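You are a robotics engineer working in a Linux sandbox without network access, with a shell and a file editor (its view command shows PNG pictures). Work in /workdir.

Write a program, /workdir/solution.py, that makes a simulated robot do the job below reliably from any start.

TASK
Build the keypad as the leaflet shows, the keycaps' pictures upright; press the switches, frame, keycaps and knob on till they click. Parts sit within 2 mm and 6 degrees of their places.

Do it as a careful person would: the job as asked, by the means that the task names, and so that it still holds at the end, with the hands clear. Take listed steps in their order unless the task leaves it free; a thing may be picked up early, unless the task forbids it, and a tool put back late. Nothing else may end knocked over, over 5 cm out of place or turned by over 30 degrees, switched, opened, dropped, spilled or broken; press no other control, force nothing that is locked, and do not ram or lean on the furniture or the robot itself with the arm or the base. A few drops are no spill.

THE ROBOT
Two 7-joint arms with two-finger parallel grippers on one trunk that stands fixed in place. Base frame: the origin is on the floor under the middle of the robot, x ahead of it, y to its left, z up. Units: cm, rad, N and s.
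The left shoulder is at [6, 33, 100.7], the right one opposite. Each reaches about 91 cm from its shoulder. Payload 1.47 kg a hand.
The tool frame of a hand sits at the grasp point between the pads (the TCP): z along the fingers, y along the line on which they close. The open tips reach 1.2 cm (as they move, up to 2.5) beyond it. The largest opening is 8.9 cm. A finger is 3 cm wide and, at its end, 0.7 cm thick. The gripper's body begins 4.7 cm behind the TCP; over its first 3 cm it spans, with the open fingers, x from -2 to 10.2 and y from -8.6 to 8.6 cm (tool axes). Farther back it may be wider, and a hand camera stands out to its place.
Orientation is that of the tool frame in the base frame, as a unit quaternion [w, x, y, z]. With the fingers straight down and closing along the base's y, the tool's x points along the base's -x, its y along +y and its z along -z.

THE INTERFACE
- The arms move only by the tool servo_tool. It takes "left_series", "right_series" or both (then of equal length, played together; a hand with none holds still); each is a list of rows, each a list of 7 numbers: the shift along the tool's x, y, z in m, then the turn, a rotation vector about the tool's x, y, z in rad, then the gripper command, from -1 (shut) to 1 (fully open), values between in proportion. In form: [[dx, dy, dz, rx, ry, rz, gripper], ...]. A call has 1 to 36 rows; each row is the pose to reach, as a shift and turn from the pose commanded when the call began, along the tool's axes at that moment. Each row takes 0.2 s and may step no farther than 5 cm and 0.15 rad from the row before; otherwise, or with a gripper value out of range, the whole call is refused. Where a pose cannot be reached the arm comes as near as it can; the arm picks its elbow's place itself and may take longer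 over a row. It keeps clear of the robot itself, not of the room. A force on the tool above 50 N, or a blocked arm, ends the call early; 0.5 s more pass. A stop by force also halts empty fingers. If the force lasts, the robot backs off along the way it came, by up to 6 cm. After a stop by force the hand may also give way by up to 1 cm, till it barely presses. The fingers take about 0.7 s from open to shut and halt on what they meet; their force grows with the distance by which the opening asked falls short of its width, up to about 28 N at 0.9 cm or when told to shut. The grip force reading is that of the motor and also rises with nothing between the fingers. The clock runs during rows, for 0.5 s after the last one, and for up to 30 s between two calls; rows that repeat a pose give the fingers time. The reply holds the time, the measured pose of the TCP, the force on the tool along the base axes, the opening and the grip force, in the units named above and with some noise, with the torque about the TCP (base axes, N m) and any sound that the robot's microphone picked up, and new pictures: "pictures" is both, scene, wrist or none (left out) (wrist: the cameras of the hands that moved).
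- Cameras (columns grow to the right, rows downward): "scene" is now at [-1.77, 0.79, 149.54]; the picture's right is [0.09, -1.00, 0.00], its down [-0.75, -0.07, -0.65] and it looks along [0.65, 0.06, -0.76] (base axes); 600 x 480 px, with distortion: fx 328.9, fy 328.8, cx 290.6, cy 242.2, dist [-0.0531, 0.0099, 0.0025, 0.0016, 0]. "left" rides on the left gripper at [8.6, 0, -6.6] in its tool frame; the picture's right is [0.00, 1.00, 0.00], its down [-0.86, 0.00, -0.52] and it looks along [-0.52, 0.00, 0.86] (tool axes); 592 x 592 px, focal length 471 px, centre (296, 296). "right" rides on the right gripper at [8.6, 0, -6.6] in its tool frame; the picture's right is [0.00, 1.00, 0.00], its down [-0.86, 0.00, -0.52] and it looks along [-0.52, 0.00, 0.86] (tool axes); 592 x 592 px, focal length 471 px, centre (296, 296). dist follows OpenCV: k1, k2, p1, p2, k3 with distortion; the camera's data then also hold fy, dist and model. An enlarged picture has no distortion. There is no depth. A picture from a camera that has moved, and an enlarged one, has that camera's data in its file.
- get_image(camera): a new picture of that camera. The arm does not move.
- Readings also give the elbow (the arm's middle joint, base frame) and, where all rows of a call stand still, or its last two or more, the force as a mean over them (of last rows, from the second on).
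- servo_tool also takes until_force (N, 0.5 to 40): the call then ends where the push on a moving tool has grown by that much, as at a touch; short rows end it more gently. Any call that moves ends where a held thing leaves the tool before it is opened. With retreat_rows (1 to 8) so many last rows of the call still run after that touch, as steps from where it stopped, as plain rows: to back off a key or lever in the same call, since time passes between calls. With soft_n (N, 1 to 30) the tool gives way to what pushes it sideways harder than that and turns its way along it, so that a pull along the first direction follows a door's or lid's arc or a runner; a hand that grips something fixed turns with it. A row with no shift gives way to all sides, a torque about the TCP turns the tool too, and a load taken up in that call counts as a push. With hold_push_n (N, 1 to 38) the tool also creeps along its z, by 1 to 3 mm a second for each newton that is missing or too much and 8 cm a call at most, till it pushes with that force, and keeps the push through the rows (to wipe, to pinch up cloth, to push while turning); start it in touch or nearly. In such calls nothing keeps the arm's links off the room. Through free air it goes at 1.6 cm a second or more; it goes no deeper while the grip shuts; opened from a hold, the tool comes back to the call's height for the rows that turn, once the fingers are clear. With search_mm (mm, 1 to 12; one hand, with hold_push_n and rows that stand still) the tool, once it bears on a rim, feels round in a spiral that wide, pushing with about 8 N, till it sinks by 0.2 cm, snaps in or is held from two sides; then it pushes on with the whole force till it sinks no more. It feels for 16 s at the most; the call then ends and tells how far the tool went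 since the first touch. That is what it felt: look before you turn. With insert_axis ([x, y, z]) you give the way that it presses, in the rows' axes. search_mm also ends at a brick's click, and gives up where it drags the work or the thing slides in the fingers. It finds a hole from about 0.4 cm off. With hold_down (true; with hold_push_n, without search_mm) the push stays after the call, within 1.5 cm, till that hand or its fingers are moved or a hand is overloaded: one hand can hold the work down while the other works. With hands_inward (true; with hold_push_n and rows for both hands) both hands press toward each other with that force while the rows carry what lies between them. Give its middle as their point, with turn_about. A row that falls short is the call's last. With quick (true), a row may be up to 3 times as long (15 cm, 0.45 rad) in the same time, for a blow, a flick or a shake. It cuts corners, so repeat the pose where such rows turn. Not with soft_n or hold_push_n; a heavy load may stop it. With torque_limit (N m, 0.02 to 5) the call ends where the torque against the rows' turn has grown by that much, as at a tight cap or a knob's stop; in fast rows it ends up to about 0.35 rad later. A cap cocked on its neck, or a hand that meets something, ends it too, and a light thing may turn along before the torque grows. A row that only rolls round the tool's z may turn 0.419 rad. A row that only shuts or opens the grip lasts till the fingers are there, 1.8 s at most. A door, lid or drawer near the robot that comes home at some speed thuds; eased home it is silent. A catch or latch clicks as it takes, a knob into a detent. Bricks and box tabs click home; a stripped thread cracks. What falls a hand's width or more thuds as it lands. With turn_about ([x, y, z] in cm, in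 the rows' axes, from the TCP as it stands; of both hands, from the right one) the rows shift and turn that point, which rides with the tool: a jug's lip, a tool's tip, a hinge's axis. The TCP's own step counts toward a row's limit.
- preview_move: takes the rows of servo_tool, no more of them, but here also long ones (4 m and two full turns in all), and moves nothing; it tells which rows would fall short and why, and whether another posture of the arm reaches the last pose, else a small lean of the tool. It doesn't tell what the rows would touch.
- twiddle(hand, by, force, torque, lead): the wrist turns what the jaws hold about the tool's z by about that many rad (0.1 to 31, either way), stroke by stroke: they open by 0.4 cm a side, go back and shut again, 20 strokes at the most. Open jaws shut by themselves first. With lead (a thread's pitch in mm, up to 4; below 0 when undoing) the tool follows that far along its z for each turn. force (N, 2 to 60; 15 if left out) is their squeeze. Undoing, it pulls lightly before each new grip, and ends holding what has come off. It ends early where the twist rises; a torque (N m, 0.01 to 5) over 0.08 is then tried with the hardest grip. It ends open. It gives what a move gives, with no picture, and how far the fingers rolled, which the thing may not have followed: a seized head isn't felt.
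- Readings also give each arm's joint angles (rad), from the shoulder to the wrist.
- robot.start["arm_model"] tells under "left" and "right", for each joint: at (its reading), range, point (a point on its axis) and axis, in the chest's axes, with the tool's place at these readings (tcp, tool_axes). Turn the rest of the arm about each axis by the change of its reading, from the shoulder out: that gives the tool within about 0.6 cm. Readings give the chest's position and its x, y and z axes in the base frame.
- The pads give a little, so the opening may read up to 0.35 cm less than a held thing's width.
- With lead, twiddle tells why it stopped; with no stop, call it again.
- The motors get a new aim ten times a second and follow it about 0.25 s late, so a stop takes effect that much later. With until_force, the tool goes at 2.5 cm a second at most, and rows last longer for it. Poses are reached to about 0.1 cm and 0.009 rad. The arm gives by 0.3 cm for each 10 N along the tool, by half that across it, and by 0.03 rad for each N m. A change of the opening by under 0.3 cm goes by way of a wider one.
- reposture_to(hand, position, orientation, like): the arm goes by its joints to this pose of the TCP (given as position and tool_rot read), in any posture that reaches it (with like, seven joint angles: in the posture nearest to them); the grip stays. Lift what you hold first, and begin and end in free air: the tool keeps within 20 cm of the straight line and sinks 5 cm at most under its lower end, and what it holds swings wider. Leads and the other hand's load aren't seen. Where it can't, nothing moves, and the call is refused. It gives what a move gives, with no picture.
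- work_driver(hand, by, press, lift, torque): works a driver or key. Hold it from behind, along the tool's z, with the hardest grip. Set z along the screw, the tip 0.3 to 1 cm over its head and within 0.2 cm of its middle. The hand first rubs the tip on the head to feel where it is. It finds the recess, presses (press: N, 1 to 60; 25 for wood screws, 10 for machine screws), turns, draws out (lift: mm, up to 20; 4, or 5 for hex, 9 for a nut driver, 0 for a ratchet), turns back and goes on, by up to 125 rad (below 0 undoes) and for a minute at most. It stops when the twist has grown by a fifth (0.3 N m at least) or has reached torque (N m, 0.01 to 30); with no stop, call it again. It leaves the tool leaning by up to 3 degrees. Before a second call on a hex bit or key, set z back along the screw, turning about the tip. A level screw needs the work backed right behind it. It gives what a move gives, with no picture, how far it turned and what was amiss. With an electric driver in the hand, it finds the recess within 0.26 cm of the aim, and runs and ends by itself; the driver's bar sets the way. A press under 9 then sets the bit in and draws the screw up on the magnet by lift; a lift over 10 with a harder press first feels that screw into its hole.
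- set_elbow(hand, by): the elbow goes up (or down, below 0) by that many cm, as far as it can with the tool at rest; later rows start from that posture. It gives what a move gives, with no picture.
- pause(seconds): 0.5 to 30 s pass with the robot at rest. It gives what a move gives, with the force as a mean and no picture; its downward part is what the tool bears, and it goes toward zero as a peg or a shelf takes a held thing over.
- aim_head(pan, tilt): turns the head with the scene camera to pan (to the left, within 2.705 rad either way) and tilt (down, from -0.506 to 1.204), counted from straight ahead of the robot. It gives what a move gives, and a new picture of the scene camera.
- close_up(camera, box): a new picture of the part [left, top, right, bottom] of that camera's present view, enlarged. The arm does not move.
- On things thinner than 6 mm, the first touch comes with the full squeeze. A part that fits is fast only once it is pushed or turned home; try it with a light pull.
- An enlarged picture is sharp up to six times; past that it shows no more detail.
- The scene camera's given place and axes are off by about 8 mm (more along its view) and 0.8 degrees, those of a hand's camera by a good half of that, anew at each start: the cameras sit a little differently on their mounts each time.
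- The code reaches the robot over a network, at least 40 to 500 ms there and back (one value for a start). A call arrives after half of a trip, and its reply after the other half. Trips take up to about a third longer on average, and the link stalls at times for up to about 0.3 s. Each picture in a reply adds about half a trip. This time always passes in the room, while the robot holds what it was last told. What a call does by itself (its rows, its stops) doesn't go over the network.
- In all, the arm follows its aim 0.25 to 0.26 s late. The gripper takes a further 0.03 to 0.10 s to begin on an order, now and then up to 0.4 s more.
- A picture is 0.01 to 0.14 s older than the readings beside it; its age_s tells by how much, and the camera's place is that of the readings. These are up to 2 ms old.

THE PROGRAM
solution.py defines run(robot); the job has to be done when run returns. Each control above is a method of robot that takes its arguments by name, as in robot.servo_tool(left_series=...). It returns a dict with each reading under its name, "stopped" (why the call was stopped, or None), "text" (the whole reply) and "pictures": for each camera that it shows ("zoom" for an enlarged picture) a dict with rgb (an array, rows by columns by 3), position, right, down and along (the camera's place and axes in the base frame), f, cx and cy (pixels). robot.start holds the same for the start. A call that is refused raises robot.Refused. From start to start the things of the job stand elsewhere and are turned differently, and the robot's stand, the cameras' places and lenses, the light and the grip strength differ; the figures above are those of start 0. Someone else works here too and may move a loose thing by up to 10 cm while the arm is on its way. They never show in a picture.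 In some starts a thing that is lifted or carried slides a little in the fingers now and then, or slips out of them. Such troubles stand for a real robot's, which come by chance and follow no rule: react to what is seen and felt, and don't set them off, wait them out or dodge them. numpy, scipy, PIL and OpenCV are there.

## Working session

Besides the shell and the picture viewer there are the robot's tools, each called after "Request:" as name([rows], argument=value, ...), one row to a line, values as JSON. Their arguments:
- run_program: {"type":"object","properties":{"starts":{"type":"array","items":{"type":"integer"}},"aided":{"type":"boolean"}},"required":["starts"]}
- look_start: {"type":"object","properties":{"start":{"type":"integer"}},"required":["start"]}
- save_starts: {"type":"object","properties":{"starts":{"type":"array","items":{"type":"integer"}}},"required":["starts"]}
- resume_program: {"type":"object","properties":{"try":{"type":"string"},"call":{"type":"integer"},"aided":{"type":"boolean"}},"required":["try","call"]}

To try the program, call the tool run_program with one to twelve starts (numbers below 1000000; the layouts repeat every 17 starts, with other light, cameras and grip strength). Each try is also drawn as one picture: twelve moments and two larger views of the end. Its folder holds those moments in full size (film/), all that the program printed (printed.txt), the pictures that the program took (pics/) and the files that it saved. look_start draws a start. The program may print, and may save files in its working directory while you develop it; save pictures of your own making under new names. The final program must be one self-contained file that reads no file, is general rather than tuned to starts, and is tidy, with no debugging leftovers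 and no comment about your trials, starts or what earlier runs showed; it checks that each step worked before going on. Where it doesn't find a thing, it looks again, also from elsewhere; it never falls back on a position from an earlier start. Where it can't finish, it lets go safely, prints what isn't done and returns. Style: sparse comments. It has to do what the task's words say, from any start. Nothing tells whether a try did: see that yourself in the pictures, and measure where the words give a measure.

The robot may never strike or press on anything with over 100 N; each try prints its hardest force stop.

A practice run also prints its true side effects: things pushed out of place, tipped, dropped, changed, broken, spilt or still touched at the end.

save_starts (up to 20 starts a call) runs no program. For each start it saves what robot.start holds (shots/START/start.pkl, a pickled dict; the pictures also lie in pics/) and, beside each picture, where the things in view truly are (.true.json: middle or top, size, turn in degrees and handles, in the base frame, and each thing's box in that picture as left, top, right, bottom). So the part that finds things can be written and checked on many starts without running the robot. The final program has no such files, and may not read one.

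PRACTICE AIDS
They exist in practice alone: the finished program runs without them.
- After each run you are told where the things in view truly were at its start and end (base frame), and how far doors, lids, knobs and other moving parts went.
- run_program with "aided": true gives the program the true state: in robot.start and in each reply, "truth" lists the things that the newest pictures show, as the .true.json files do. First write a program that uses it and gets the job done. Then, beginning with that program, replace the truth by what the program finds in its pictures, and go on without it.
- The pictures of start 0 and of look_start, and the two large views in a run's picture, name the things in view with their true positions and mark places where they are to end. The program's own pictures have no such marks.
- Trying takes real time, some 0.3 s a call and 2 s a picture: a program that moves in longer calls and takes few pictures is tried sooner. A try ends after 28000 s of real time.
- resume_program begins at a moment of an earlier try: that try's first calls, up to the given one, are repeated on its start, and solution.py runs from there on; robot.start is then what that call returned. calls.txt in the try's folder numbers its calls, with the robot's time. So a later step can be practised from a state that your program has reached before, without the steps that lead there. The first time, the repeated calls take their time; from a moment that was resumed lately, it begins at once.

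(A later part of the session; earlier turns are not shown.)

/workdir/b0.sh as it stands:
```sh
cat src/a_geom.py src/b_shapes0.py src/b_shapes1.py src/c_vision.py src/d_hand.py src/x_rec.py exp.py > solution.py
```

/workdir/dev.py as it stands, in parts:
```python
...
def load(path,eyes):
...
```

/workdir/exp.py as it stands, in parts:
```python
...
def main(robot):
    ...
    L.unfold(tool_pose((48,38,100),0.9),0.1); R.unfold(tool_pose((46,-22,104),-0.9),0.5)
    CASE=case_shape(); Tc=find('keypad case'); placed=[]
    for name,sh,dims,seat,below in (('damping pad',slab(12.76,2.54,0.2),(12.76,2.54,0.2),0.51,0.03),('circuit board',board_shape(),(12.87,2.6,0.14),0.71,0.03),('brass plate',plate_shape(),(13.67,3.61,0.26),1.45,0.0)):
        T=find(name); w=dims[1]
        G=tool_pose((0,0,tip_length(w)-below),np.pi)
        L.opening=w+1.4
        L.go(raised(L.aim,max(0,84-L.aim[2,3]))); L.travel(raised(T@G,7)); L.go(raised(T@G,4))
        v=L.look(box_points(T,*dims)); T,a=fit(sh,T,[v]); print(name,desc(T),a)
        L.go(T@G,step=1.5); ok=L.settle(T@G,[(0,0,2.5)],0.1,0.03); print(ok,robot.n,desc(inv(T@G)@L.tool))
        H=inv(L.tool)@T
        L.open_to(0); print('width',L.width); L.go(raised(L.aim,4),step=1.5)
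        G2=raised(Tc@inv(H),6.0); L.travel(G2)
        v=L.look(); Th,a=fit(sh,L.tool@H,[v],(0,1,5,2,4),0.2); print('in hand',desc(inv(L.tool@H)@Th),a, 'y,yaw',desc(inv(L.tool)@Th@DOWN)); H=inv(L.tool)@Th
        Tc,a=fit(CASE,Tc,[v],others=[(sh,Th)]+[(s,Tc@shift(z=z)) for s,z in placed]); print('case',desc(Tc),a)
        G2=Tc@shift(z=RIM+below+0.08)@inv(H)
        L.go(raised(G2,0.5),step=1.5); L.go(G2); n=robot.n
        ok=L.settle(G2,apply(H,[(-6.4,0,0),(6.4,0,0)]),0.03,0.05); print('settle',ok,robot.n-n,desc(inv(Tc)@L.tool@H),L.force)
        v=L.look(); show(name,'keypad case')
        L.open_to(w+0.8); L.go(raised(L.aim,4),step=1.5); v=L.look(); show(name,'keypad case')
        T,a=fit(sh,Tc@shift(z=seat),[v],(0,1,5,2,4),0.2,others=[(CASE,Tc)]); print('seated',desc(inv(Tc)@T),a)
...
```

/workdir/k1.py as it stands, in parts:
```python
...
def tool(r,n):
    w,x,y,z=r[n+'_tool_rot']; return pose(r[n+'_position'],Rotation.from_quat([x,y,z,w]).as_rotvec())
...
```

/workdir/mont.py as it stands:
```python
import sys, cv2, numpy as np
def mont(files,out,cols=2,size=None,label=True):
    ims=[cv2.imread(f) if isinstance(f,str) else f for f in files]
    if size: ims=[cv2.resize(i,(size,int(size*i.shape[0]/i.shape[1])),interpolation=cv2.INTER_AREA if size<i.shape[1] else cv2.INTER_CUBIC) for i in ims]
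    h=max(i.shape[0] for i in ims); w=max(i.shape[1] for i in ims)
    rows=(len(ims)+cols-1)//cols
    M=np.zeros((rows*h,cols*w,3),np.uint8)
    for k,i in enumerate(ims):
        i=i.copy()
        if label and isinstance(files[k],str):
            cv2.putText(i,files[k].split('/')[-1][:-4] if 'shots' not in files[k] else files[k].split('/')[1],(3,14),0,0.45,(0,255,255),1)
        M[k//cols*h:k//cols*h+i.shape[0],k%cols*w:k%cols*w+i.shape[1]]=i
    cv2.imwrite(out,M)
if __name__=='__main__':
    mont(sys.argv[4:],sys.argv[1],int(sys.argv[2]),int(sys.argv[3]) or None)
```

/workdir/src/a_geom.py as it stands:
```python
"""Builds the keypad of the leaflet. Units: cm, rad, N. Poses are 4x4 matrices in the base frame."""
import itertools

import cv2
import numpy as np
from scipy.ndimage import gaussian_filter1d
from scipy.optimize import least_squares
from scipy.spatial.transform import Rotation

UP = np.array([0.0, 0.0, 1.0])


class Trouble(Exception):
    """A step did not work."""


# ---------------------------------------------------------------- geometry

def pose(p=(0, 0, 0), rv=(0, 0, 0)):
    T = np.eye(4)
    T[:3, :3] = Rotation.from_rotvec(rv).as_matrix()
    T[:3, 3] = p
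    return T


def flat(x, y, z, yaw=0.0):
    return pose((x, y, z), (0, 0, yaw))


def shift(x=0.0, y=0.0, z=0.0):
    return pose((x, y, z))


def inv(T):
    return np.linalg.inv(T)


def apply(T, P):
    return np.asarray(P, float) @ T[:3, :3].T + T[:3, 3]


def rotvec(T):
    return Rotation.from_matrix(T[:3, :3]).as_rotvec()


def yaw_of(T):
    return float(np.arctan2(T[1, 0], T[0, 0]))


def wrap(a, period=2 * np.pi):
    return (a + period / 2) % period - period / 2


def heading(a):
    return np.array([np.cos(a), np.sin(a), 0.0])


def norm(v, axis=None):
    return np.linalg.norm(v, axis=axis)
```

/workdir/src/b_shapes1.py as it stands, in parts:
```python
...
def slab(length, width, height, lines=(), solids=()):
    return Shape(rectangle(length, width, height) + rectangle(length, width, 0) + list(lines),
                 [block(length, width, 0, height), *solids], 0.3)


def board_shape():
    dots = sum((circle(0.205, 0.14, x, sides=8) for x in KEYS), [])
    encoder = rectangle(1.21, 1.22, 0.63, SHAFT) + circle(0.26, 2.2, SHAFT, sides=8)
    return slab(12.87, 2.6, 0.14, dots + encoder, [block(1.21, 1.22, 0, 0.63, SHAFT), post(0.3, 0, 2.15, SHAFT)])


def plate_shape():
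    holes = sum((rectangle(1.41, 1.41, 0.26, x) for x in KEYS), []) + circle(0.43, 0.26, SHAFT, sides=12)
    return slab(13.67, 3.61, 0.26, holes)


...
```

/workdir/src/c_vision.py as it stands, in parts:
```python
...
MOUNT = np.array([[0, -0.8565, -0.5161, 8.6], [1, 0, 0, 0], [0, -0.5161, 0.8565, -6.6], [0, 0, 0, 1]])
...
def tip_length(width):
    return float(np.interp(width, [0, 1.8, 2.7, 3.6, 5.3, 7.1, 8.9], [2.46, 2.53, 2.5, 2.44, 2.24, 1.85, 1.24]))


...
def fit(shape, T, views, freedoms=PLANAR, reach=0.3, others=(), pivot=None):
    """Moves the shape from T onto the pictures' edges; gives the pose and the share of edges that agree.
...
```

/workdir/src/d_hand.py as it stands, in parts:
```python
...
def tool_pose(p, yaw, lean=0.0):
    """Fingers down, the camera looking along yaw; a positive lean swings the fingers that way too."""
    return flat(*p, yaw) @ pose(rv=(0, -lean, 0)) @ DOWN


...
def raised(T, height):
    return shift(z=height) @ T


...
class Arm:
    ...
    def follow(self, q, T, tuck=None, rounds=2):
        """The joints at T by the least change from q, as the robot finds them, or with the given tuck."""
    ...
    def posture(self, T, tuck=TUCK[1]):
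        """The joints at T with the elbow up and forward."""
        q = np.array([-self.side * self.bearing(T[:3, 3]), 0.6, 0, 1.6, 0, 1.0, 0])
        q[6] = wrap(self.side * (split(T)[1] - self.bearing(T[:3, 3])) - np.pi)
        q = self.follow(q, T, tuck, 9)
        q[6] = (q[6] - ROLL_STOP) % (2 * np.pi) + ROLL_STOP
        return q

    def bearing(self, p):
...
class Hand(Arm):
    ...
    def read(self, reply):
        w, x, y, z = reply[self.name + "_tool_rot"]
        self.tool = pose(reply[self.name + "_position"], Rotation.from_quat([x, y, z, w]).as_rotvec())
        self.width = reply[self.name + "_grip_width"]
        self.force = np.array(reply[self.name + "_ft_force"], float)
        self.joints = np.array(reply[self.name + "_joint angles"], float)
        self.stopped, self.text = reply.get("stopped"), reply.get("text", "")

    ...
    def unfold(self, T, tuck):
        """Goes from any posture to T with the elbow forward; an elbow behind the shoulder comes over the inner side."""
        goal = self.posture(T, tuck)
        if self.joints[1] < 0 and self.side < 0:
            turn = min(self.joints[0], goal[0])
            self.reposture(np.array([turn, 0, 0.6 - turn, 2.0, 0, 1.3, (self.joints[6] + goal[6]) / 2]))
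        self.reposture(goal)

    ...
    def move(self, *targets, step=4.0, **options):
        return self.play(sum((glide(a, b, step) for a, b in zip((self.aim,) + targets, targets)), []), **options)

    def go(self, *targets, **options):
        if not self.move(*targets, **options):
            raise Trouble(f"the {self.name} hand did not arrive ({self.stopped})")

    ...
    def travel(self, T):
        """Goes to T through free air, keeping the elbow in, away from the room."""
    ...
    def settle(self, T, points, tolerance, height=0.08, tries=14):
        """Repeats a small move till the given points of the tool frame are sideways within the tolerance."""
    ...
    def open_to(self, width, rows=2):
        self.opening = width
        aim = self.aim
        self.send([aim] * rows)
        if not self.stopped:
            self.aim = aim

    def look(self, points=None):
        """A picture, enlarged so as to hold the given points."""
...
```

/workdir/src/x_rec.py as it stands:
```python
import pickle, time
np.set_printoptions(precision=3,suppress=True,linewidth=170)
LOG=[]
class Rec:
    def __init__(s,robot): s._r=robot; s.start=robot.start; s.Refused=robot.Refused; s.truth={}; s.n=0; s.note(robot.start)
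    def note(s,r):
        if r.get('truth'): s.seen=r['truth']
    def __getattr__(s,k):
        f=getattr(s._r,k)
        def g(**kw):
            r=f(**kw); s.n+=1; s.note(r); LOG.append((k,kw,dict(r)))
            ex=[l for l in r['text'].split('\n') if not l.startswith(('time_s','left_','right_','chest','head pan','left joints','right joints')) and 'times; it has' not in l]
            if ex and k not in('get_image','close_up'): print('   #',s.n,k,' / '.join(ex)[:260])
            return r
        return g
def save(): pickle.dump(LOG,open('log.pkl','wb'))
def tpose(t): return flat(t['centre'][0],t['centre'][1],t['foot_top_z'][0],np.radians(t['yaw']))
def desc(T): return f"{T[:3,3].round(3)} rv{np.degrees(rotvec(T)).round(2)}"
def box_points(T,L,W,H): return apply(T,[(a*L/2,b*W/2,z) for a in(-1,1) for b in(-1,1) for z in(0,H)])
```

View /workdir/runs/008_start0/film.png

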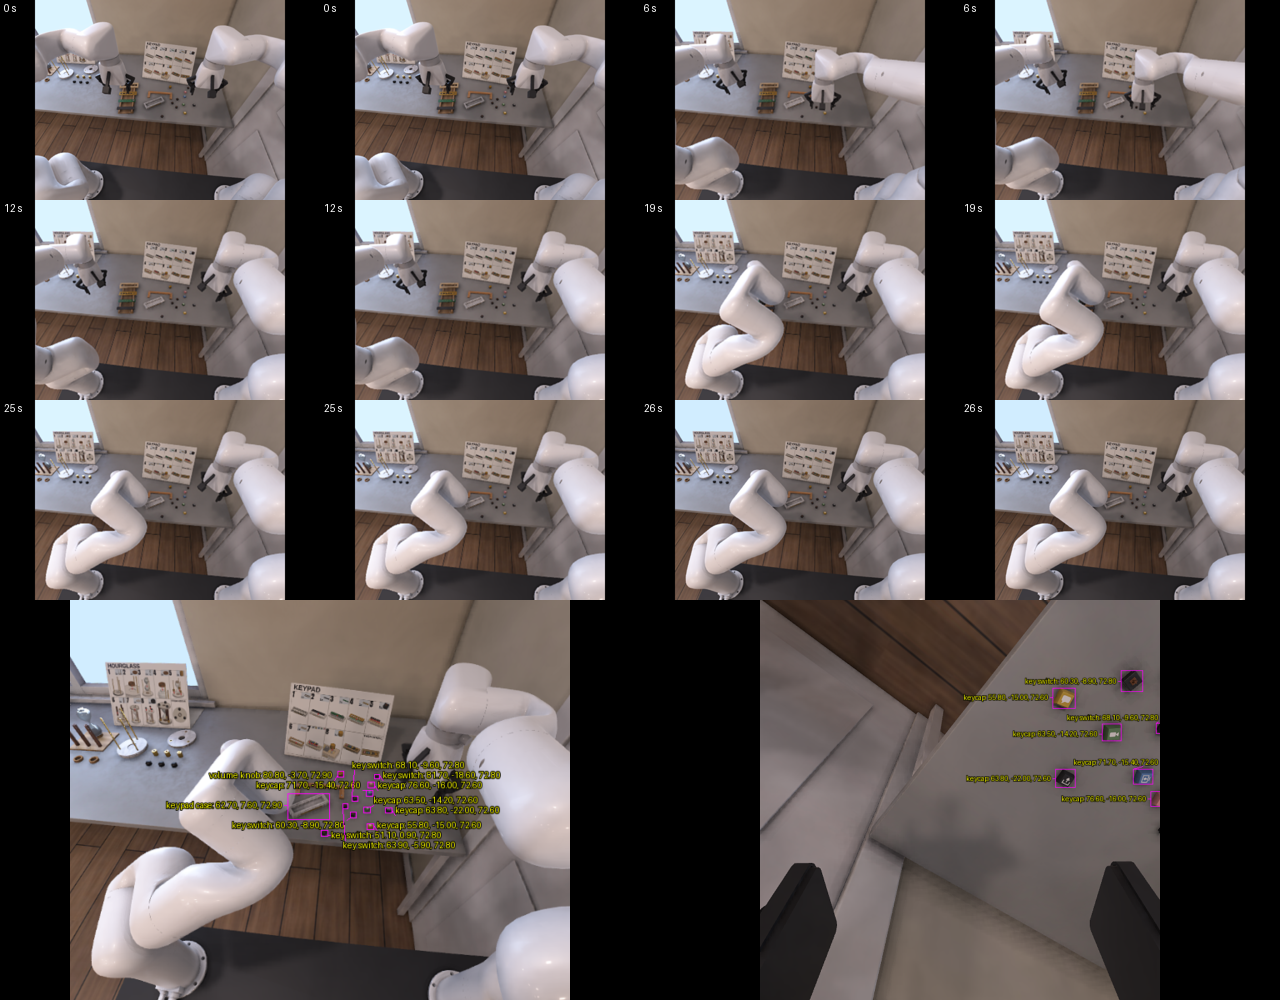

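```bash
cd /workdir && python3 - <<'E'
import pickle
L=pickle.load(open('/workdir/runs/008_start0/log.pkl','rb'))
for k,kw,r in L[-7:]:
    if 'left_position' in r: print(k,r['left_position'],r['left_ft_force'],r['left_ft_torque'],r['left_grip_width'],r['left_grip_force'],r['time_s'])
E
```

```text
servo_tool [54.39, 27.23, 83.26] [0.4, 0.3, -0.5] [0.0, 0.04, 0.02] 3.95 0.1 19.0
servo_tool [54.63, 27.16, 80.32] [0.3, -0.6, 0.4] [0.0, 0.0, 0.01] 3.95 0.1 20.2
servo_tool [54.63, 27.06, 76.24] [-0.1, 1.0, -0.1] [0.0, -0.03, 0.05] 3.95 0.1 22.3
servo_tool [54.63, 27.06, 76.25] [0.6, 0.1, 0.5] [0.0, -0.03, -0.02] 3.95 0.1 23.5
servo_tool [54.66, 27.11, 76.49] [-1.3, 0.4, 3.6] [0.02, 0.05, -0.01] 0.03 22.0 25.1
servo_tool [54.66, 27.09, 77.08] [0.7, 0.8, -0.5] [0.04, 0.01, 0.0] 0.03 22.3 26.2
```

View /workdir/runs/008_start0/pics/017_zoom.png

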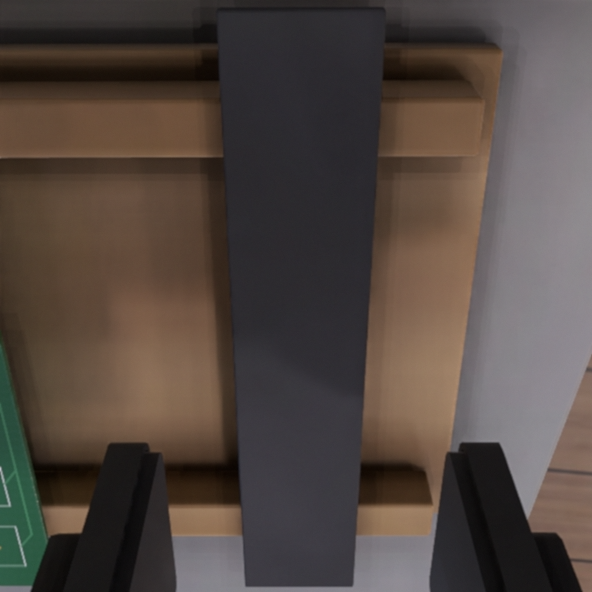

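```bash
cd /workdir && python3 - <<'E'
s=open('exp.py').read()
a=s.index("        L.go(T@G,step=1.5); ok"); b=s.index("        G2=raised(Tc@inv(H),6.0)")
s=s[:a]+'''        for below in (0.1,0.17,0.25,0.35,0.5):
            G=tool_pose((0,0,tip_length(w)-below),np.pi)
            L.go(T@G,step=1.5); ok=L.settle(T@G,[(0,0,2.5)],0.1,0.03); print(below,ok,robot.n,desc(inv(T@G)@L.tool))
            H=inv(L.tool)@T
            L.open_to(w-0.7,3); print('width',L.width,L.force,LOG[-1][2]['left_grip_force'],desc(inv(T@G)@L.tool))
            if L.width>w-0.45 and L.move(raised(L.aim,4),step=1.5): break
            L.open_to(w+1.4); L.go(raised(T@G,4)); v=L.look(box_points(T,*dims)); T,a=fit(sh,T,[v],reach=0.6); print(name,desc(T),a)
        print('width',L.width)
'''+s[b:]
open('exp.py','w').write(s)
E
sh b0.sh
```

```text
(no output)
```

Request:
run_program(starts=[0], aided=true)

```text
start 0: the program crashed; ended at 78 s after 57 calls; force stops 0; side effects: none; picture: runs/009_start0/film.png
truly, at the start (base frame, cm): keypad case middle [62.7, 7.6, 72.9], turned -57.0 degrees; damping pad middle [54.7, 27.1, 73.9], turned -83.0 degrees; circuit board middle [61.6, 27.9, 74.9], turned -83.0 degrees; brass plate middle [69.1, 28.9, 73.9], turned -83.0 degrees; key switch middle [51.1, 0.9, 72.8], turned -30.0 degrees; keycap middle [76.6, -16.0, 72.6], turned 117.0 degrees; key switch middle [60.3, -8.9, 72.8], turned -7.0 degrees; keycap middle [63.5, -14.2, 72.6], turned 42.0 degrees; key switch middle [81.7, -18.6, 72.8], turned 104.0 degrees; keycap middle [71.7, -15.4, 72.6], turned 127.0 degrees; key switch middle [63.9, -5.9, 72.8], turned -73.0 degrees; keycap middle [55.8, -15.0, 72.6], turned 18.0 degrees; key switch middle [68.1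, -9.6, 72.8], turned 114.0 degrees; keycap middle [63.8, -22.0, 72.6], turned 102.0 degrees; top frame middle [77.8, 29.9, 74.2], turned -83.0 degrees; volume knob middle [80.8, -3.7, 72.9], turned -125.0 degrees
truly, at the end (base frame, cm): keypad case middle [62.7, 7.6, 72.9], turned -57.0 degrees; damping pad middle [62.7, 7.5, 72.6], turned -57.0 degrees; circuit board middle [63.0, 15.2, 73.1], turned -48.0 degrees; brass plate middle [69.1, 28.9, 73.9], turned -83.0 degrees; key switch middle [51.1, 0.9, 72.8], turned -30.0 degrees; keycap middle [76.6, -16.0, 72.6], turned 117.0 degrees; key switch middle [60.3, -8.9, 72.8], turned -7.0 degrees; keycap middle [63.5, -14.2, 72.6], turned 42.0 degrees; key switch middle [81.7, -18.6, 72.8], turned 104.0 degrees; keycap middle [71.7, -15.4, 72.6], turned 127.0 degrees; key switch middle [63.9, -5.9, 72.8], turned -73.0 degrees; keycap middle [55.8, -15.0, 72.6], turned 18.0 degrees; key switch middle [68.1, -9.6, 72.8], turned 114.0 degrees; keycap middle [63.8, -22.0, 72.6], turned 102.0 degrees; top frame middle [77.8, 29.9, 74.2], turned -83.0 degrees; volume knob middle [80.8, -3.7, 72.9], turned -125.0 degrees
damping pad [54.662 27.09  73.8  ] rv[  0.     0.   -83.07] 0.9990909145110183
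0.1 True 28 [ 0.049  0.008 -0.015] rv[-0.38 -0.43  0.03]
width 2.56 [0.5 0.  0.2] 16.8 [ 0.058  0.019 -0.005] rv[-0.38 -0.43  0.03]
width 2.56
in hand [-0.042 -0.019 -0.045] rv[-0.    0.67 -0.1 ] 0.9540932680949692 y,yaw [-0.073 -0.005  2.465] rv[   0.38    0.6  -179.93]
case [62.722  7.618 72.   ] rv[  0.     0.   -56.82] 0.8391578347096599
settle True 3 [ 0.035 -0.001  1.855] rv[ 0.13 -0.02  0.03] [-0.1 -0.3 -0.6]
   truth [('keypad case', [62.7, 7.6, 72.9], -57.0, 0, [72.0, 73.7]), ('damping pad', [62.8, 7.5, 74.0], -57.0, 1, [73.8, 74.2])]
   truth [('keypad case', [62.7, 7.6, 72.9], -57.0, 0, [72.0, 73.7]), ('damping pad', [62.7, 7.5, 72.6], -57.0, 0, [72.5, 72.7])]
seated [-0.052 -0.056  0.446] rv[ 0.   -0.43  0.01] 0.8936897694754103
   # 44 servo_tool stopped in row 7 (left hand): the force on the tool changed by as much as was asked; the commanded pose now lies on the row's line, as far along as the tool got
touch -4 0.010000000000005116 [-0.8 -0.2  0.5]
   # 47 servo_tool stopped in row 8 (left hand): the force on the tool changed by as much as was asked; the commanded pose now lies on the row's line, as far along as the tool got
touch 2 -0.01999999999999602 [0.2 0.2 0.4]
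calls 48
circuit board [61.63  27.944 73.8  ] rv[  0.     0.   -83.15] 0.907258064516129
0.1 True 54 [-0.021  0.038  0.023] rv[ 0.16  0.01 -0.04]
width 2.63 [0.1 0.  0.3] 17.8 [-0.021  0.038  0.033] rv[ 0.16  0.01 -0.04]
width 2.63
   # 57 servo_tool stopped in row 9 (left hand): the held thing left the tool; the commanded pose is now the measured one
Traceback (most recent call last):
  File "solution.py", line 612, in run
    try: main(robot)
         ~~~~^^^^^^^
  File "solution.py", line 636, in main
    G2=raised(Tc@inv(H),6.0); L.travel(G2)
                              ~~~~~~~~^^^^
  File "solution.py", line 560, in travel
    raise Trouble(f"the {self.name} hand did not get through ({self.stopped})")
<run_path>.Trouble: the left hand did not get through (stopped in row 9 (left hand): the held thing left the tool; the commanded pose is now the measured one)
```

```bash
cd /workdir && python3 - <<'E'
import pickle
L=pickle.load(open('/workdir/runs/009_start0/log.pkl','rb'))
for k,kw,r in L[-5:]:
    if 'left_position' in r: print(k,r['left_position'],r['left_ft_force'],r['left_ft_torque'],r['left_grip_width'],r['left_grip_force'],r['time_s'])
print(L[-1][2]['text'])
E
tail -5 runs/009_start0/calls.txt; cp exp.py exp1.py
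cat > exp.py <<'E'
def run(robot):
    robot=Rec(robot)
    try: main(robot)
    finally: save()
def main(robot):
    L=Hand(robot,'left'); R=Hand(robot,'right')
    L.mount=MOUNT@pose([-0.161,-0.241,0.358],[-0.0078,-0.0026,0.0027]); R.mount=MOUNT@pose([-0.118,0.291,0.211],[0.009,0.001,0])
    def show(*n): print('   truth',[(t['name'],t['centre'],t['yaw'],t['tilt'],t['foot_top_z']) for t in robot.seen if t['name'] in n])
    sh=board_shape(); dims=(12.87,2.6,0.14); w=2.6
    T=flat(63,15.2,72,np.radians(-48))
    G=tool_pose((0,0,tip_length(w)),np.pi)
    for depth,squeeze in ((0.0,0.3),(0.0,0.7),(0.1,0.3),(0.1,0.7),(0.1,3),(0.2,0.5)):
        L.open_to(w+1.0); L.go(raised(T@G,4))
        v=L.look(box_points(T,*dims)); T,a=fit(sh,T,[v],reach=0.5); print(desc(T),a); show('circuit board')
        L.go(raised(T@G,0.4),step=1.5); L.move(raised(T@G,-0.4),step=0.15,until_force=2); print('touch',desc(inv(T@G)@L.tool),L.force)
        L.go(raised(L.aim,-depth)); print('pressed',desc(inv(T@G)@L.tool),L.force)
        L.open_to(w-squeeze,3); print('>>',depth,squeeze,'width',L.width,L.force,LOG[-1][2]['left_grip_force'],desc(inv(T@G)@L.tool))
        H=inv(L.tool)@T
        if L.move(raised(L.aim,1.0),step=0.5):
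            v=L.look(); Th,a=fit(sh,L.tool@H,[v],(0,1,5,2,4,3),0.2); print('in hand',desc(inv(L.tool@H)@Th),a,L.width); show('circuit board')
            L.move(raised(L.aim,-0.9),step=0.5)
E
sh b0.sh
```

```text
servo_tool [61.68, 28.06, 76.19] [0.2, 0.6, 0.1] [0.0, 0.02, 0.02] 4.0 0.1 70.9
servo_tool [61.59, 27.96, 76.18] [0.2, 0.8, -0.7] [0.0, -0.03, 0.03] 4.0 0.0 72.1
servo_tool [61.59, 27.96, 76.17] [0.1, 0.0, 0.3] [0.03, -0.01, 0.01] 2.63 17.8 73.5
servo_tool [61.68, 27.83, 80.17] [-0.2, -0.7, -0.1] [0.02, -0.02, -0.02] 2.63 17.6 75.3
servo_tool [62.57, 7.61, 80.52] [0.0, 0.3, 0.3] [0.0, 0.04, 0.0] 1.87 0.0 77.7
time_s: 77.7
left_position: [62.57, 7.61, 80.52]
left_tool_rot: [0.0, 0.879, -0.476, 0.0]
left_ft_force: [0.0, 0.3, 0.3]
left_mean force: [-0.75, -0.05, 0.03]
left_ft_torque: [0.0, 0.04, 0.0]
left_grip_width: 1.87
left_grip_force: 0.0
left_joint angles: [-1.951, -1.117, 1.958, 1.475, 1.058, 1.269, -1.108]
left_elbow: [20.33, 9.32, 111.97]
right_position: [45.96, -21.98, 103.95]
right_tool_rot: [-0.002, 0.437, 0.9, 0.001]
right_ft_force: [-0.4, 0.3, -0.5]
right_mean force: [-0.55, -0.32, 0.12]
right_ft_torque: [0.0, 0.01, -0.01]
right_grip_width: 8.88
right_grip_force: 0.1
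right_joint angles: [2.169, 0.485, -2.126, 2.04, 0.417, 1.391, -2.332]
right_elbow: [3.3, -21.23, 127.82]
left joints allow a turn about the tool's z of: [2.443, -4.189]
chest position: [-0.01, -0.0, 100.7]
chest axes: [[1.0, 0.0, 0.0], [0.0, 1.0, 0.0], [0.0, 0.0, 1.0]]
head pan, tilt: [0.094, 0.857]
stopped in row 9 (left hand): the held thing left the tool; the commanded pose is now the measured one
53 70.9 s servo_tool
54 72.1 s servo_tool
55 73.5 s servo_tool
56 75.3 s servo_tool
57 77.7 s servo_tool
```

Request:
resume_program(try="runs/009_start0", call=57, aided=true)

```text
start 0: the program crashed; ended at 82 s after 4 calls; force stops 0; side effects: kp case is still touched; picture: runs/010_start0/film.png
truly, at the start (base frame, cm): keypad case middle [62.7, 7.6, 72.9], turned -57.0 degrees; damping pad middle [54.7, 27.1, 73.9], turned -83.0 degrees; circuit board middle [61.6, 27.9, 74.9], turned -83.0 degrees; brass plate middle [69.1, 28.9, 73.9], turned -83.0 degrees; key switch middle [51.1, 0.9, 72.8], turned -30.0 degrees; keycap middle [76.6, -16.0, 72.6], turned 117.0 degrees; key switch middle [60.3, -8.9, 72.8], turned -7.0 degrees; keycap middle [63.5, -14.2, 72.6], turned 42.0 degrees; key switch middle [81.7, -18.6, 72.8], turned 104.0 degrees; keycap middle [71.7, -15.4, 72.6], turned 127.0 degrees; key switch middle [63.9, -5.9, 72.8], turned -73.0 degrees; keycap middle [55.8, -15.0, 72.6], turned 18.0 degrees; key switch middle [68.1, -9.6, 72.8], turned 114.0 degrees; keycap middle [63.8, -22.0, 72.6], turned 102.0 degrees; top frame middle [77.8, 29.9, 74.2], turned -83.0 degrees; volume knob middle [80.8, -3.7, 72.9], turned -125.0 degrees
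truly, at the end (base frame, cm): keypad case middle [62.8, 7.7, 73.1], turned -57.0 degrees; damping pad middle [62.9, 7.6, 72.8], turned -57.0 degrees; circuit board middle [63.0, 15.2, 73.1], turned -49.0 degrees; brass plate middle [69.1, 28.9, 73.9], turned -83.0 degrees; key switch middle [51.1, 0.9, 72.8], turned -30.0 degrees; keycap middle [76.6, -16.0, 72.6], turned 117.0 degrees; key switch middle [60.3, -8.9, 72.8], turned -7.0 degrees; keycap middle [63.5, -14.2, 72.6], turned 42.0 degrees; key switch middle [81.7, -18.6, 72.8], turned 104.0 degrees; keycap middle [71.7, -15.4, 72.6], turned 127.0 degrees; key switch middle [63.9, -5.9, 72.8], turned -73.0 degrees; keycap middle [55.8, -15.0, 72.6], turned 18.0 degrees; key switch middle [68.1, -9.6, 72.8], turned 114.0 degrees; keycap middle [63.8, -22.0, 72.6], turned 102.0 degrees; top frame middle [77.8, 29.9, 74.2], turned -83.0 degrees; volume knob middle [80.8, -3.7, 72.9], turned -125.0 degrees
[62.929 15.203 72.   ] rv[  0.     0.   -48.68] 0.9718576909733876
   truth [('circuit board', [63.0, 15.2, 73.1], -49.0, 0, [72.0, 74.2])]
Traceback (most recent call last):
  File "solution.py", line 612, in run
    try: main(robot)
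         ~~~~^^^^^^^
  File "solution.py", line 624, in main
    L.go(raised(T@G,0.4),step=1.5); L.move(raised(T@G,-0.4),step=0.15,until_force=2); print('touch',desc(inv(T@G)@L.tool),L.force)
    ~~~~^^^^^^^^^^^^^^^^^^^^^^^^^^
  File "solution.py", line 535, in go
    raise Trouble(f"the {self.name} hand did not arrive ({self.stopped})")
<run_path>.Trouble: the left hand did not arrive (None)
```

```bash
cd /workdir && sed -i 's/G=tool_pose((0,0,tip_length(w)),np.pi)/G=tool_pose((-3.8,0,tip_length(w)),np.pi)/' exp.py && sh b0.sh
```

```text
(no output)
```

Request:
resume_program(try="runs/009_start0", call=57, aided=true)

```text
start 0: the program ran to its end; ended at 150 s after 58 calls; force stops 0; side effects: kp board is still touched; picture: runs/011_start0/film.png
truly, at the start (base frame, cm): keypad case middle [62.7, 7.6, 72.9], turned -57.0 degrees; damping pad middle [54.7, 27.1, 73.9], turned -83.0 degrees; circuit board middle [61.6, 27.9, 74.9], turned -83.0 degrees; brass plate middle [69.1, 28.9, 73.9], turned -83.0 degrees; key switch middle [51.1, 0.9, 72.8], turned -30.0 degrees; keycap middle [76.6, -16.0, 72.6], turned 117.0 degrees; key switch middle [60.3, -8.9, 72.8], turned -7.0 degrees; keycap middle [63.5, -14.2, 72.6], turned 42.0 degrees; key switch middle [81.7, -18.6, 72.8], turned 104.0 degrees; keycap middle [71.7, -15.4, 72.6], turned 127.0 degrees; key switch middle [63.9, -5.9, 72.8], turned -73.0 degrees; keycap middle [55.8, -15.0, 72.6], turned 18.0 degrees; key switch middle [68.1, -9.6, 72.8], turned 114.0 degrees; keycap middle [63.8, -22.0, 72.6], turned 102.0 degrees; top frame middle [77.8, 29.9, 74.2], turned -83.0 degrees; volume knob middle [80.8, -3.7, 72.9], turned -125.0 degrees
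truly, at the end (base frame, cm): keypad case middle [62.7, 7.6, 72.9], turned -57.0 degrees; damping pad middle [62.8, 7.6, 72.6], turned -57.0 degrees; circuit board middle [62.8, 15.3, 73.1], turned -49.0 degrees; key switch middle [51.1, 0.9, 72.8], turned -30.0 degrees; keycap middle [76.6, -16.0, 72.6], turned 117.0 degrees; key switch middle [60.3, -8.9, 72.8], turned -7.0 degrees; keycap middle [63.5, -14.2, 72.6], turned 42.0 degrees; key switch middle [81.7, -18.6, 72.8], turned 104.0 degrees; keycap middle [71.7, -15.4, 72.6], turned 127.0 degrees; key switch middle [63.9, -5.9, 72.8], turned -73.0 degrees; keycap middle [55.8, -15.0, 72.6], turned 18.0 degrees; key switch middle [68.1, -9.6, 72.8], turned 114.0 degrees; keycap middle [63.8, -22.0, 72.6], turned 102.0 degrees; top frame middle [77.8, 29.9, 74.2], turned -83.0 degrees; volume knob middle [80.8, -3.7, 72.9], turned -125.0 degrees; parts rest middle [66.6, 28.6, 72.9], turned -83.0 degrees
he commanded pose now lies on the row's line, as far along as the tool got
touch [-0.051  0.001  0.043] rv[ 0.1  -0.05  0.17] [-1.  -0.1  0.1]
pressed [ 0.037 -0.067  0.053] rv[ 0.   -0.    0.07] [-0.6 -0.1  2.4]
>> 0.1 0.3 width 2.12 [ 1.5 -0.2  5.1] 1.3 [ 0.092 -0.099 -0.157] rv[0.09 0.21 0.17]
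in hand [-0.205 -0.005 -0.053] rv[ 2.88  0.47 -0.34] 0.45872709694060876 2.29
   truth [('circuit board', [62.7, 15.1, 73.1], -49.0, 0, [72.0, 74.2])]
[62.741 15.122 72.   ] rv[  0.     0.   -48.62] 0.9707247096468026
   truth [('circuit board', [62.8, 15.1, 73.1], -49.0, 0, [72.0, 74.2])]
   # 35 servo_tool stopped in row 6 (left hand): the force on the tool changed by as much as was asked; the commanded pose now lies on the row's line, as far along as the tool got
touch [ 0.066 -0.01   0.043] rv[-0.    0.    0.31] [-0.7 -0.6 -0.1]
pressed [ 0.073 -0.018  0.043] rv[-0.    0.    0.31] [-0.1  0.1  2. ]
>> 0.1 0.7 width 1.91 [-1.1 -0.9  6.7] 0.7 [ 0.163 -0.059 -0.147] rv[0.05 0.1  0.31]
in hand [ 0.045 -0.163  0.041] rv[-2.84 -0.21 -0.42] 0.35431083453037004 1.91
   truth [('circuit board', [62.7, 15.2, 73.1], -49.0, 0, [72.0, 74.2])]
[62.635 15.175 72.   ] rv[  0.     0.   -48.58] 0.9817791782031402
   truth [('circuit board', [62.6, 15.1, 73.1], -49.0, 0, [72.0, 74.2])]
   # 45 servo_tool stopped in row 6 (left hand): the force on the tool changed by as much as was asked; the commanded pose now lies on the row's line, as far along as the tool got
touch [-0.027 -0.023  0.063] rv[ 0.   -0.   -0.16] [-0.2 -0.3  0.3]
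pressed [-0.027 -0.023  0.063] rv[-0.    0.   -0.31] [-0.3  0.3  2.5]
>> 0.1 3 width 0.02 [-0.2  0.1  3.9] 22.4 [ 0.044 -0.014 -0.077] rv[ 0.09  0.21 -0.16]
   # 48 servo_tool stopped in row 3 (left hand): the held thing left the tool; the commanded pose is now the measured one
[62.736 15.279 72.   ] rv[  0.     0.   -48.88] 0.9597421869635582
   truth [('circuit board', [62.8, 15.3, 73.1], -49.0, 0, [72.0, 74.2])]
   # 53 servo_tool stopped in row 7 (left hand): the force on the tool changed by as much as was asked; the commanded pose now lies on the row's line, as far along as the tool got
touch [0.05  0.067 0.073] rv[-0.    0.    0.05] [-0.2 -0.2 -0.3]
pressed [0.049 0.053 0.073] rv[ 0.05  0.1  -0.11] [-1.4  0.6  3.7]
>> 0.2 0.5 width 1.92 [-1.   0.3  6.7] 0.9 [ 0.124 -0.002 -0.147] rv[-0.01  0.26  0.05]
in hand [ 0.019 -0.055 -0.06 ] rv[-2.74  1.86  0.42] 0.4192809883283558 2.07
   truth [('circuit board', [62.7, 15.3, 73.1], -49.0, 0, [72.0, 74.2])]
```

```bash
cd /workdir && grep -v '#' runs/011_start0/printed.txt | head -16; ls runs/011_start0/pics | grep png | head -20; python3 mont.py v/a.png 3 592 $(ls runs/011_start0/pics/*left.png | tail -n +2 | head -3)
```

```text
[62.921 15.204 72.   ] rv[  0.     0.   -48.64] 0.9857441891906082
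   truth [('circuit board', [63.0, 15.2, 73.1], -49.0, 0, [72.0, 74.2])]
touch [-0.067 -0.112  0.063] rv[-0.05 -0.1   0.14] [-0.4  0.1  0.7]
pressed [-0.06  -0.119  0.053] rv[-0.05 -0.1   0.14] [-0.2 -0.5  0.6]
>> 0.0 0.3 width 2.31 [-0.8 -0.3  2.8] 0.0 [-0.011 -0.115 -0.137] rv[ 0.1  -0.05  0.29]
in hand [ 0.096 -0.094  0.03 ] rv[ 0.14  0.45 -0.44] 0.36771133861607974 2.29
   truth [('circuit board', [63.0, 15.2, 73.1], -49.0, 0, [72.0, 74.2])]
[62.942 15.191 72.   ] rv[  0.     0.   -48.94] 0.9842368280146755
   truth [('circuit board', [63.0, 15.2, 73.1], -49.0, 0, [72.0, 74.2])]
touch [0.091 0.088 0.053] rv[-0.05 -0.1  -0.17] [ 0.4 -0.1  1.1]
pressed [0.098 0.081 0.053] rv[-0.05 -0.1  -0.17] [ 0.   0.4 -0.5]
>> 0.0 0.7 width 1.88 [ 0.8 -0.8  3.2] 0.0 [ 0.107  0.009 -0.157] rv[ 0.35  0.22 -0.17]
in hand [-0.157 -0.157  0.021] rv[1.77 0.29 0.1 ] 0.48137192304383974 1.88
   truth [('circuit board', [62.8, 15.2, 73.1], -49.0, 0, [72.0, 74.2])]
[62.706 15.098 72.   ] rv[  0.     0.   -48.24] 0.9773266853512944
   truth [('circuit board', [62.7, 15.1, 73.1], -48.0, 0, [72.0, 74.2])]
075_zoom.png
082_left.png
087_zoom.png
094_left.png
099_zoom.png
106_left.png
111_zoom.png
118_left.png
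123_zoom.png
132_zoom.png
139_left.png
```

View /workdir/v/a.png

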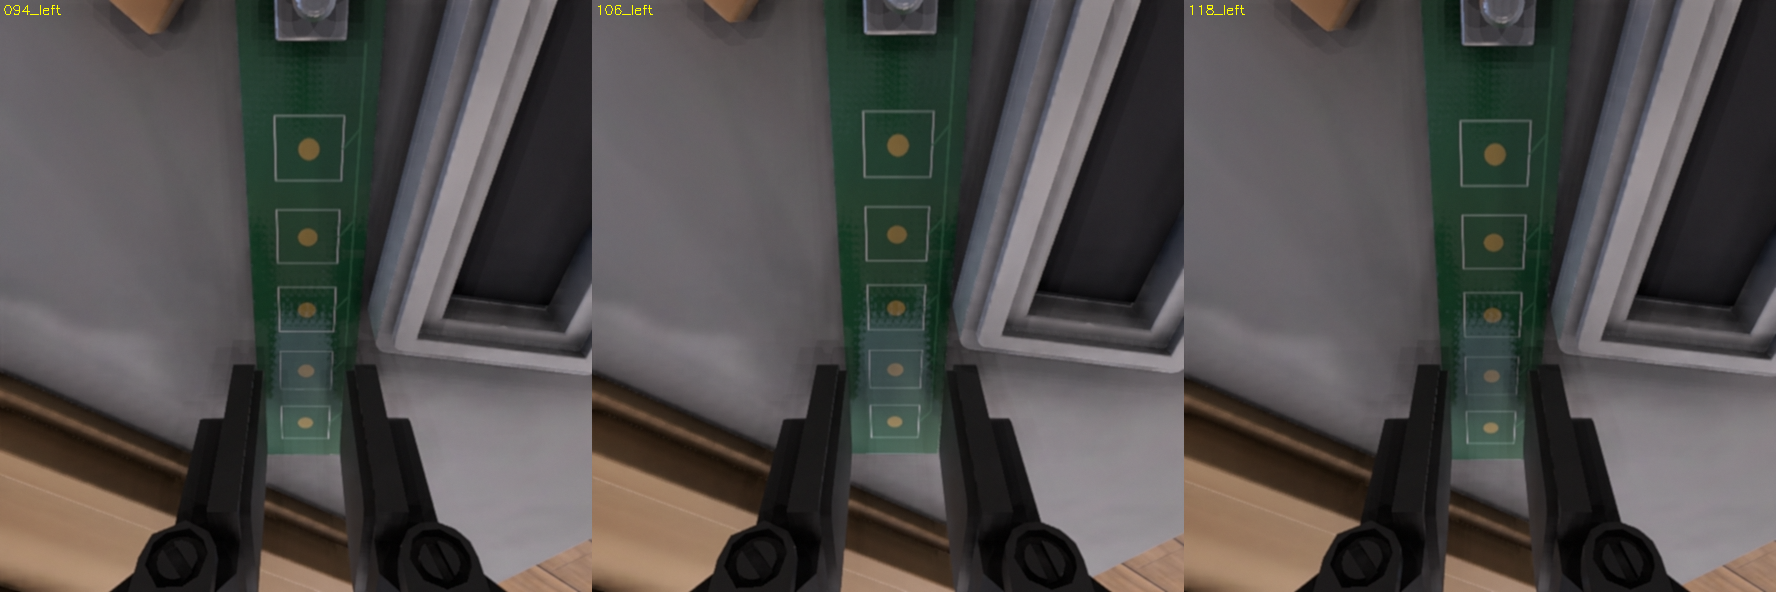

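```bash
cd /workdir && cp exp.py exp2.py && cat > exp.py <<'E'
def run(robot):
    robot=Rec(robot)
    try: main(robot)
    finally: save()
def main(robot):
    L=Hand(robot,'left'); R=Hand(robot,'right')
    L.mount=MOUNT@pose([-0.161,-0.241,0.358],[-0.0078,-0.0026,0.0027]); R.mount=MOUNT@pose([-0.118,0.291,0.211],[0.009,0.001,0])
    L.unfold(tool_pose((56,30,100),np.pi/2),0.3); R.unfold(tool_pose((54,-18,100),-0.9),0.5)
    L.opening=2.6; L.travel(tool_pose((55,14,94),np.pi/2))
    R.travel(tool_pose((55,-12,98),np.pi/2)); R.travel(tool_pose((55,-2,98),np.pi/2,0.95))
    tip=apply(L.tool,[(1.5*a,2.2*b,z) for a in(-1,1) for b in(-1,1) for z in(1,3)])
    R.look(); R.look(tip)
    L.travel(tool_pose((55,14,94),np.pi*0.75)); R.look(tip)
    L.travel(tool_pose((55,14,94),np.pi)); R.look(tip)
E
sh b0.sh
```

```text
(no output)
```

Request:
run_program(starts=[0])

```text
start 0: the program ran to its end; ended at 29 s after 17 calls; force stops 0; side effects: none; picture: runs/012_start0/film.png
truly, at the start (base frame, cm): keypad case middle [62.7, 7.6, 72.9], turned -57.0 degrees; damping pad middle [54.7, 27.1, 73.9], turned -83.0 degrees; circuit board middle [61.6, 27.9, 74.9], turned -83.0 degrees; brass plate middle [69.1, 28.9, 73.9], turned -83.0 degrees; key switch middle [51.1, 0.9, 72.8], turned -30.0 degrees; keycap middle [76.6, -16.0, 72.6], turned 117.0 degrees; key switch middle [60.3, -8.9, 72.8], turned -7.0 degrees; keycap middle [63.5, -14.2, 72.6], turned 42.0 degrees; key switch middle [81.7, -18.6, 72.8], turned 104.0 degrees; keycap middle [71.7, -15.4, 72.6], turned 127.0 degrees; key switch middle [63.9, -5.9, 72.8], turned -73.0 degrees; keycap middle [55.8, -15.0, 72.6], turned 18.0 degrees; key switch middle [68.1, -9.6,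 72.8], turned 114.0 degrees; keycap middle [63.8, -22.0, 72.6], turned 102.0 degrees; top frame middle [77.8, 29.9, 74.2], turned -83.0 degrees; volume knob middle [80.8, -3.7, 72.9], turned -125.0 degrees
truly, at the end (base frame, cm): keypad case middle [62.7, 7.6, 72.9], turned -57.0 degrees; damping pad middle [54.7, 27.1, 73.9], turned -83.0 degrees; circuit board middle [61.6, 27.9, 74.9], turned -83.0 degrees; brass plate middle [69.1, 28.9, 73.9], turned -83.0 degrees; key switch middle [51.1, 0.9, 72.8], turned -30.0 degrees; keycap middle [76.6, -16.0, 72.6], turned 117.0 degrees; key switch middle [60.3, -8.9, 72.8], turned -7.0 degrees; keycap middle [63.5, -14.2, 72.6], turned 42.0 degrees; keycap middle [71.7, -15.4, 72.6], turned 127.0 degrees; key switch middle [63.9, -5.9, 72.8], turned -73.0 degrees; keycap middle [55.8, -15.0, 72.6], turned 18.0 degrees; key switch middle [68.1, -9.6, 72.8], turned 114.0 degrees; keycap middle [63.8, -22.0, 72.6], turned 102.0 degrees; top frame middle [77.8, 29.9, 74.2], turned -83.0 degrees; volume knob middle [80.8, -3.7, 72.9], turned -125.0 degrees; parts rest middle [66.6, 28.6, 72.9], turned -83.0 degrees
```

```bash
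cd /workdir; python3 mont.py v/a.png 3 592 runs/012_start0/pics/*zoom.png
```

```text
(no output)
```

View /workdir/v/a.png

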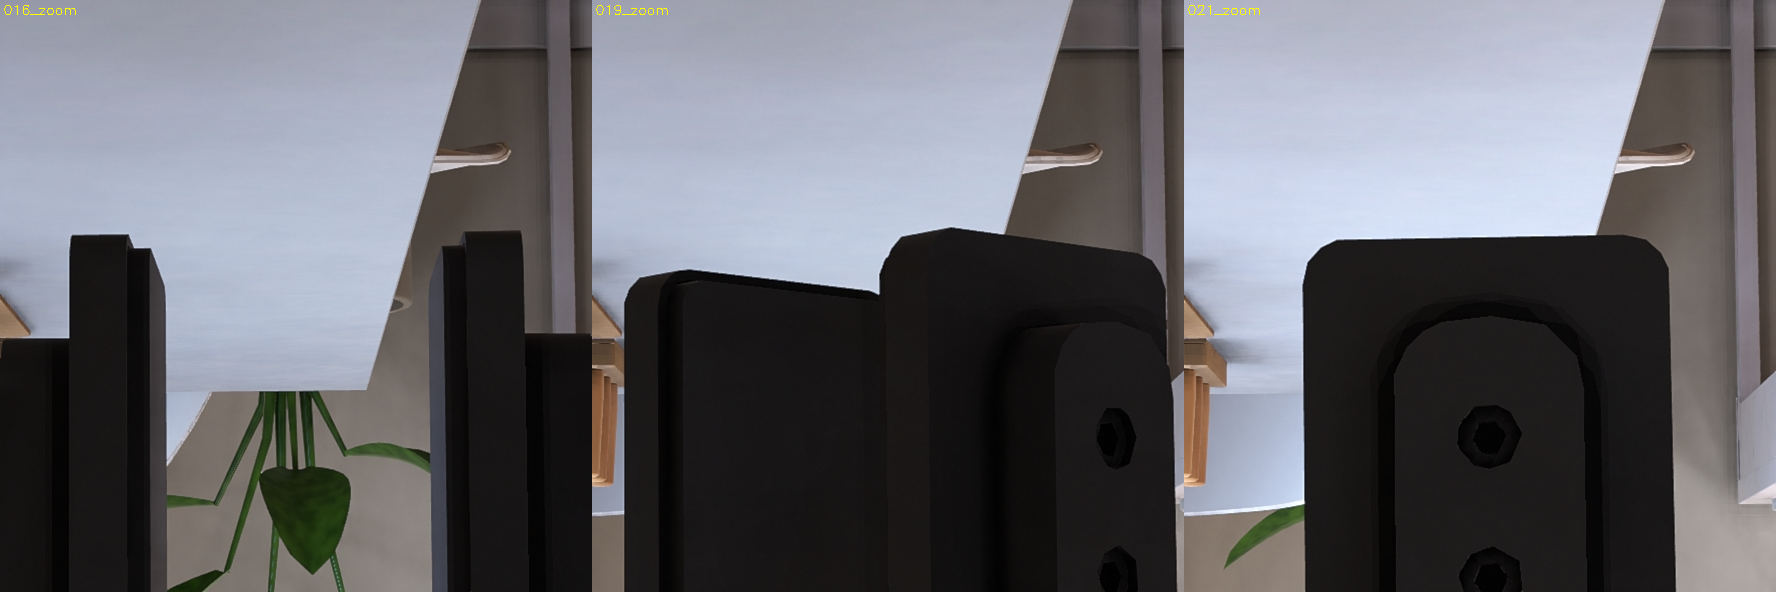

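```bash
cd /workdir
python3 - <<'E'
s=open('src/d_hand.py').read()
s=s.replace('''        q = self.follow(q, T, tuck, 9)
''','''        q = self.follow(q, T, tuck, 9)
        if q[1] < 0:
            q[:3] = wrap(q[0] + np.pi), -q[1], wrap(q[2] + np.pi)
''')
open('src/d_hand.py','w').write(s)
E
cat > exp.py <<'E'
def run(robot):
    robot=Rec(robot)
    try: main(robot)
    finally: save()
def main(robot):
    L=Hand(robot,'left'); R=Hand(robot,'right')
    L.mount=MOUNT@pose([-0.161,-0.241,0.358],[-0.0078,-0.0026,0.0027]); R.mount=MOUNT@pose([-0.118,0.291,0.211],[0.009,0.001,0])
    TR=robot.start['truth']
    def find(n,i=0): return tpose([t for t in TR if t['name']==n][i])
    def show(*n): print('   truth',[(t['name'],t['centre'],t['yaw'],t['tilt'],t['foot_top_z']) for t in robot.seen if t['name'] in n])
    L.unfold(tool_pose((56,38,100),0.9),0.3); R.unfold(tool_pose((52,-20,104),-0.9),0.5); print(L.joints,R.joints)
    for name,sh,dims,spot in (('damping pad',slab(12.76,2.54,0.2),(12.76,2.54,0.2),(51.5,12)),('brass plate',plate_shape(),(13.67,3.61,0.26),(62,42))):
        T=find(name); w=dims[1]; G=tool_pose((0,0,tip_length(w)-0.25),np.pi)
        L.opening=w+1.4
        L.go(raised(L.aim,max(0,84-L.aim[2,3]))); L.travel(raised(T@G,7)); L.go(raised(T@G,4))
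        L.go(T@G,step=1.5); L.open_to(w-0.7,3); L.go(raised(L.aim,4),step=1.5)
        T=flat(*spot,72,-np.pi/2); L.travel(raised(T@G,4)); L.go(raised(T@G,0.4),step=1.5); L.open_to(w+1)
        G=tool_pose((0,0,tip_length(w)),np.pi)
        for depth,squeeze,slow in ((0.1,0.3,0),(0.1,0.3,1),(0.4,0.3,0),(0.4,0.6,0)):
            L.open_to(w+0.6); L.go(raised(T@G,4))
            v=L.look(box_points(T,*dims)); T,a=fit(sh,T,[v],reach=0.5)
            L.go(raised(T@G,0.4),step=1.5); L.move(raised(T@G,-0.4),step=0.15,until_force=2)
            L.go(raised(L.aim,-depth)); f=L.force
            if slow:
                rows=[[0,0,0,0,0,0,float(x/4.44-1)] for x in np.linspace(w+0.5,w-squeeze,10)]
                L.read(robot.servo_tool(left_series=rows+rows[-1:])); L.opening=w-squeeze
            else: L.open_to(w-squeeze,3)
            print('>>',name,depth,squeeze,slow,'width',L.width,f,L.force,LOG[-1][2]['left_grip_force'],desc(inv(T@G)@L.tool))
            H=inv(L.tool)@T
            if L.move(raised(L.aim,1.3),step=0.5):
                v=L.look(); show(name)
                L.move(raised(L.aim,-0.8),step=0.5)
        L.open_to(w+0.6)
    L.go(raised(L.aim,5))
E
sh b0.sh; sed -i "s/if ex and k not in('get_image','close_up')/ex=[l for l in ex if 'as much as was asked' not in l]\n            if ex and k not in('get_image','close_up')/" src/x_rec.py; sh b0.sh
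```

```text
(no output)
```

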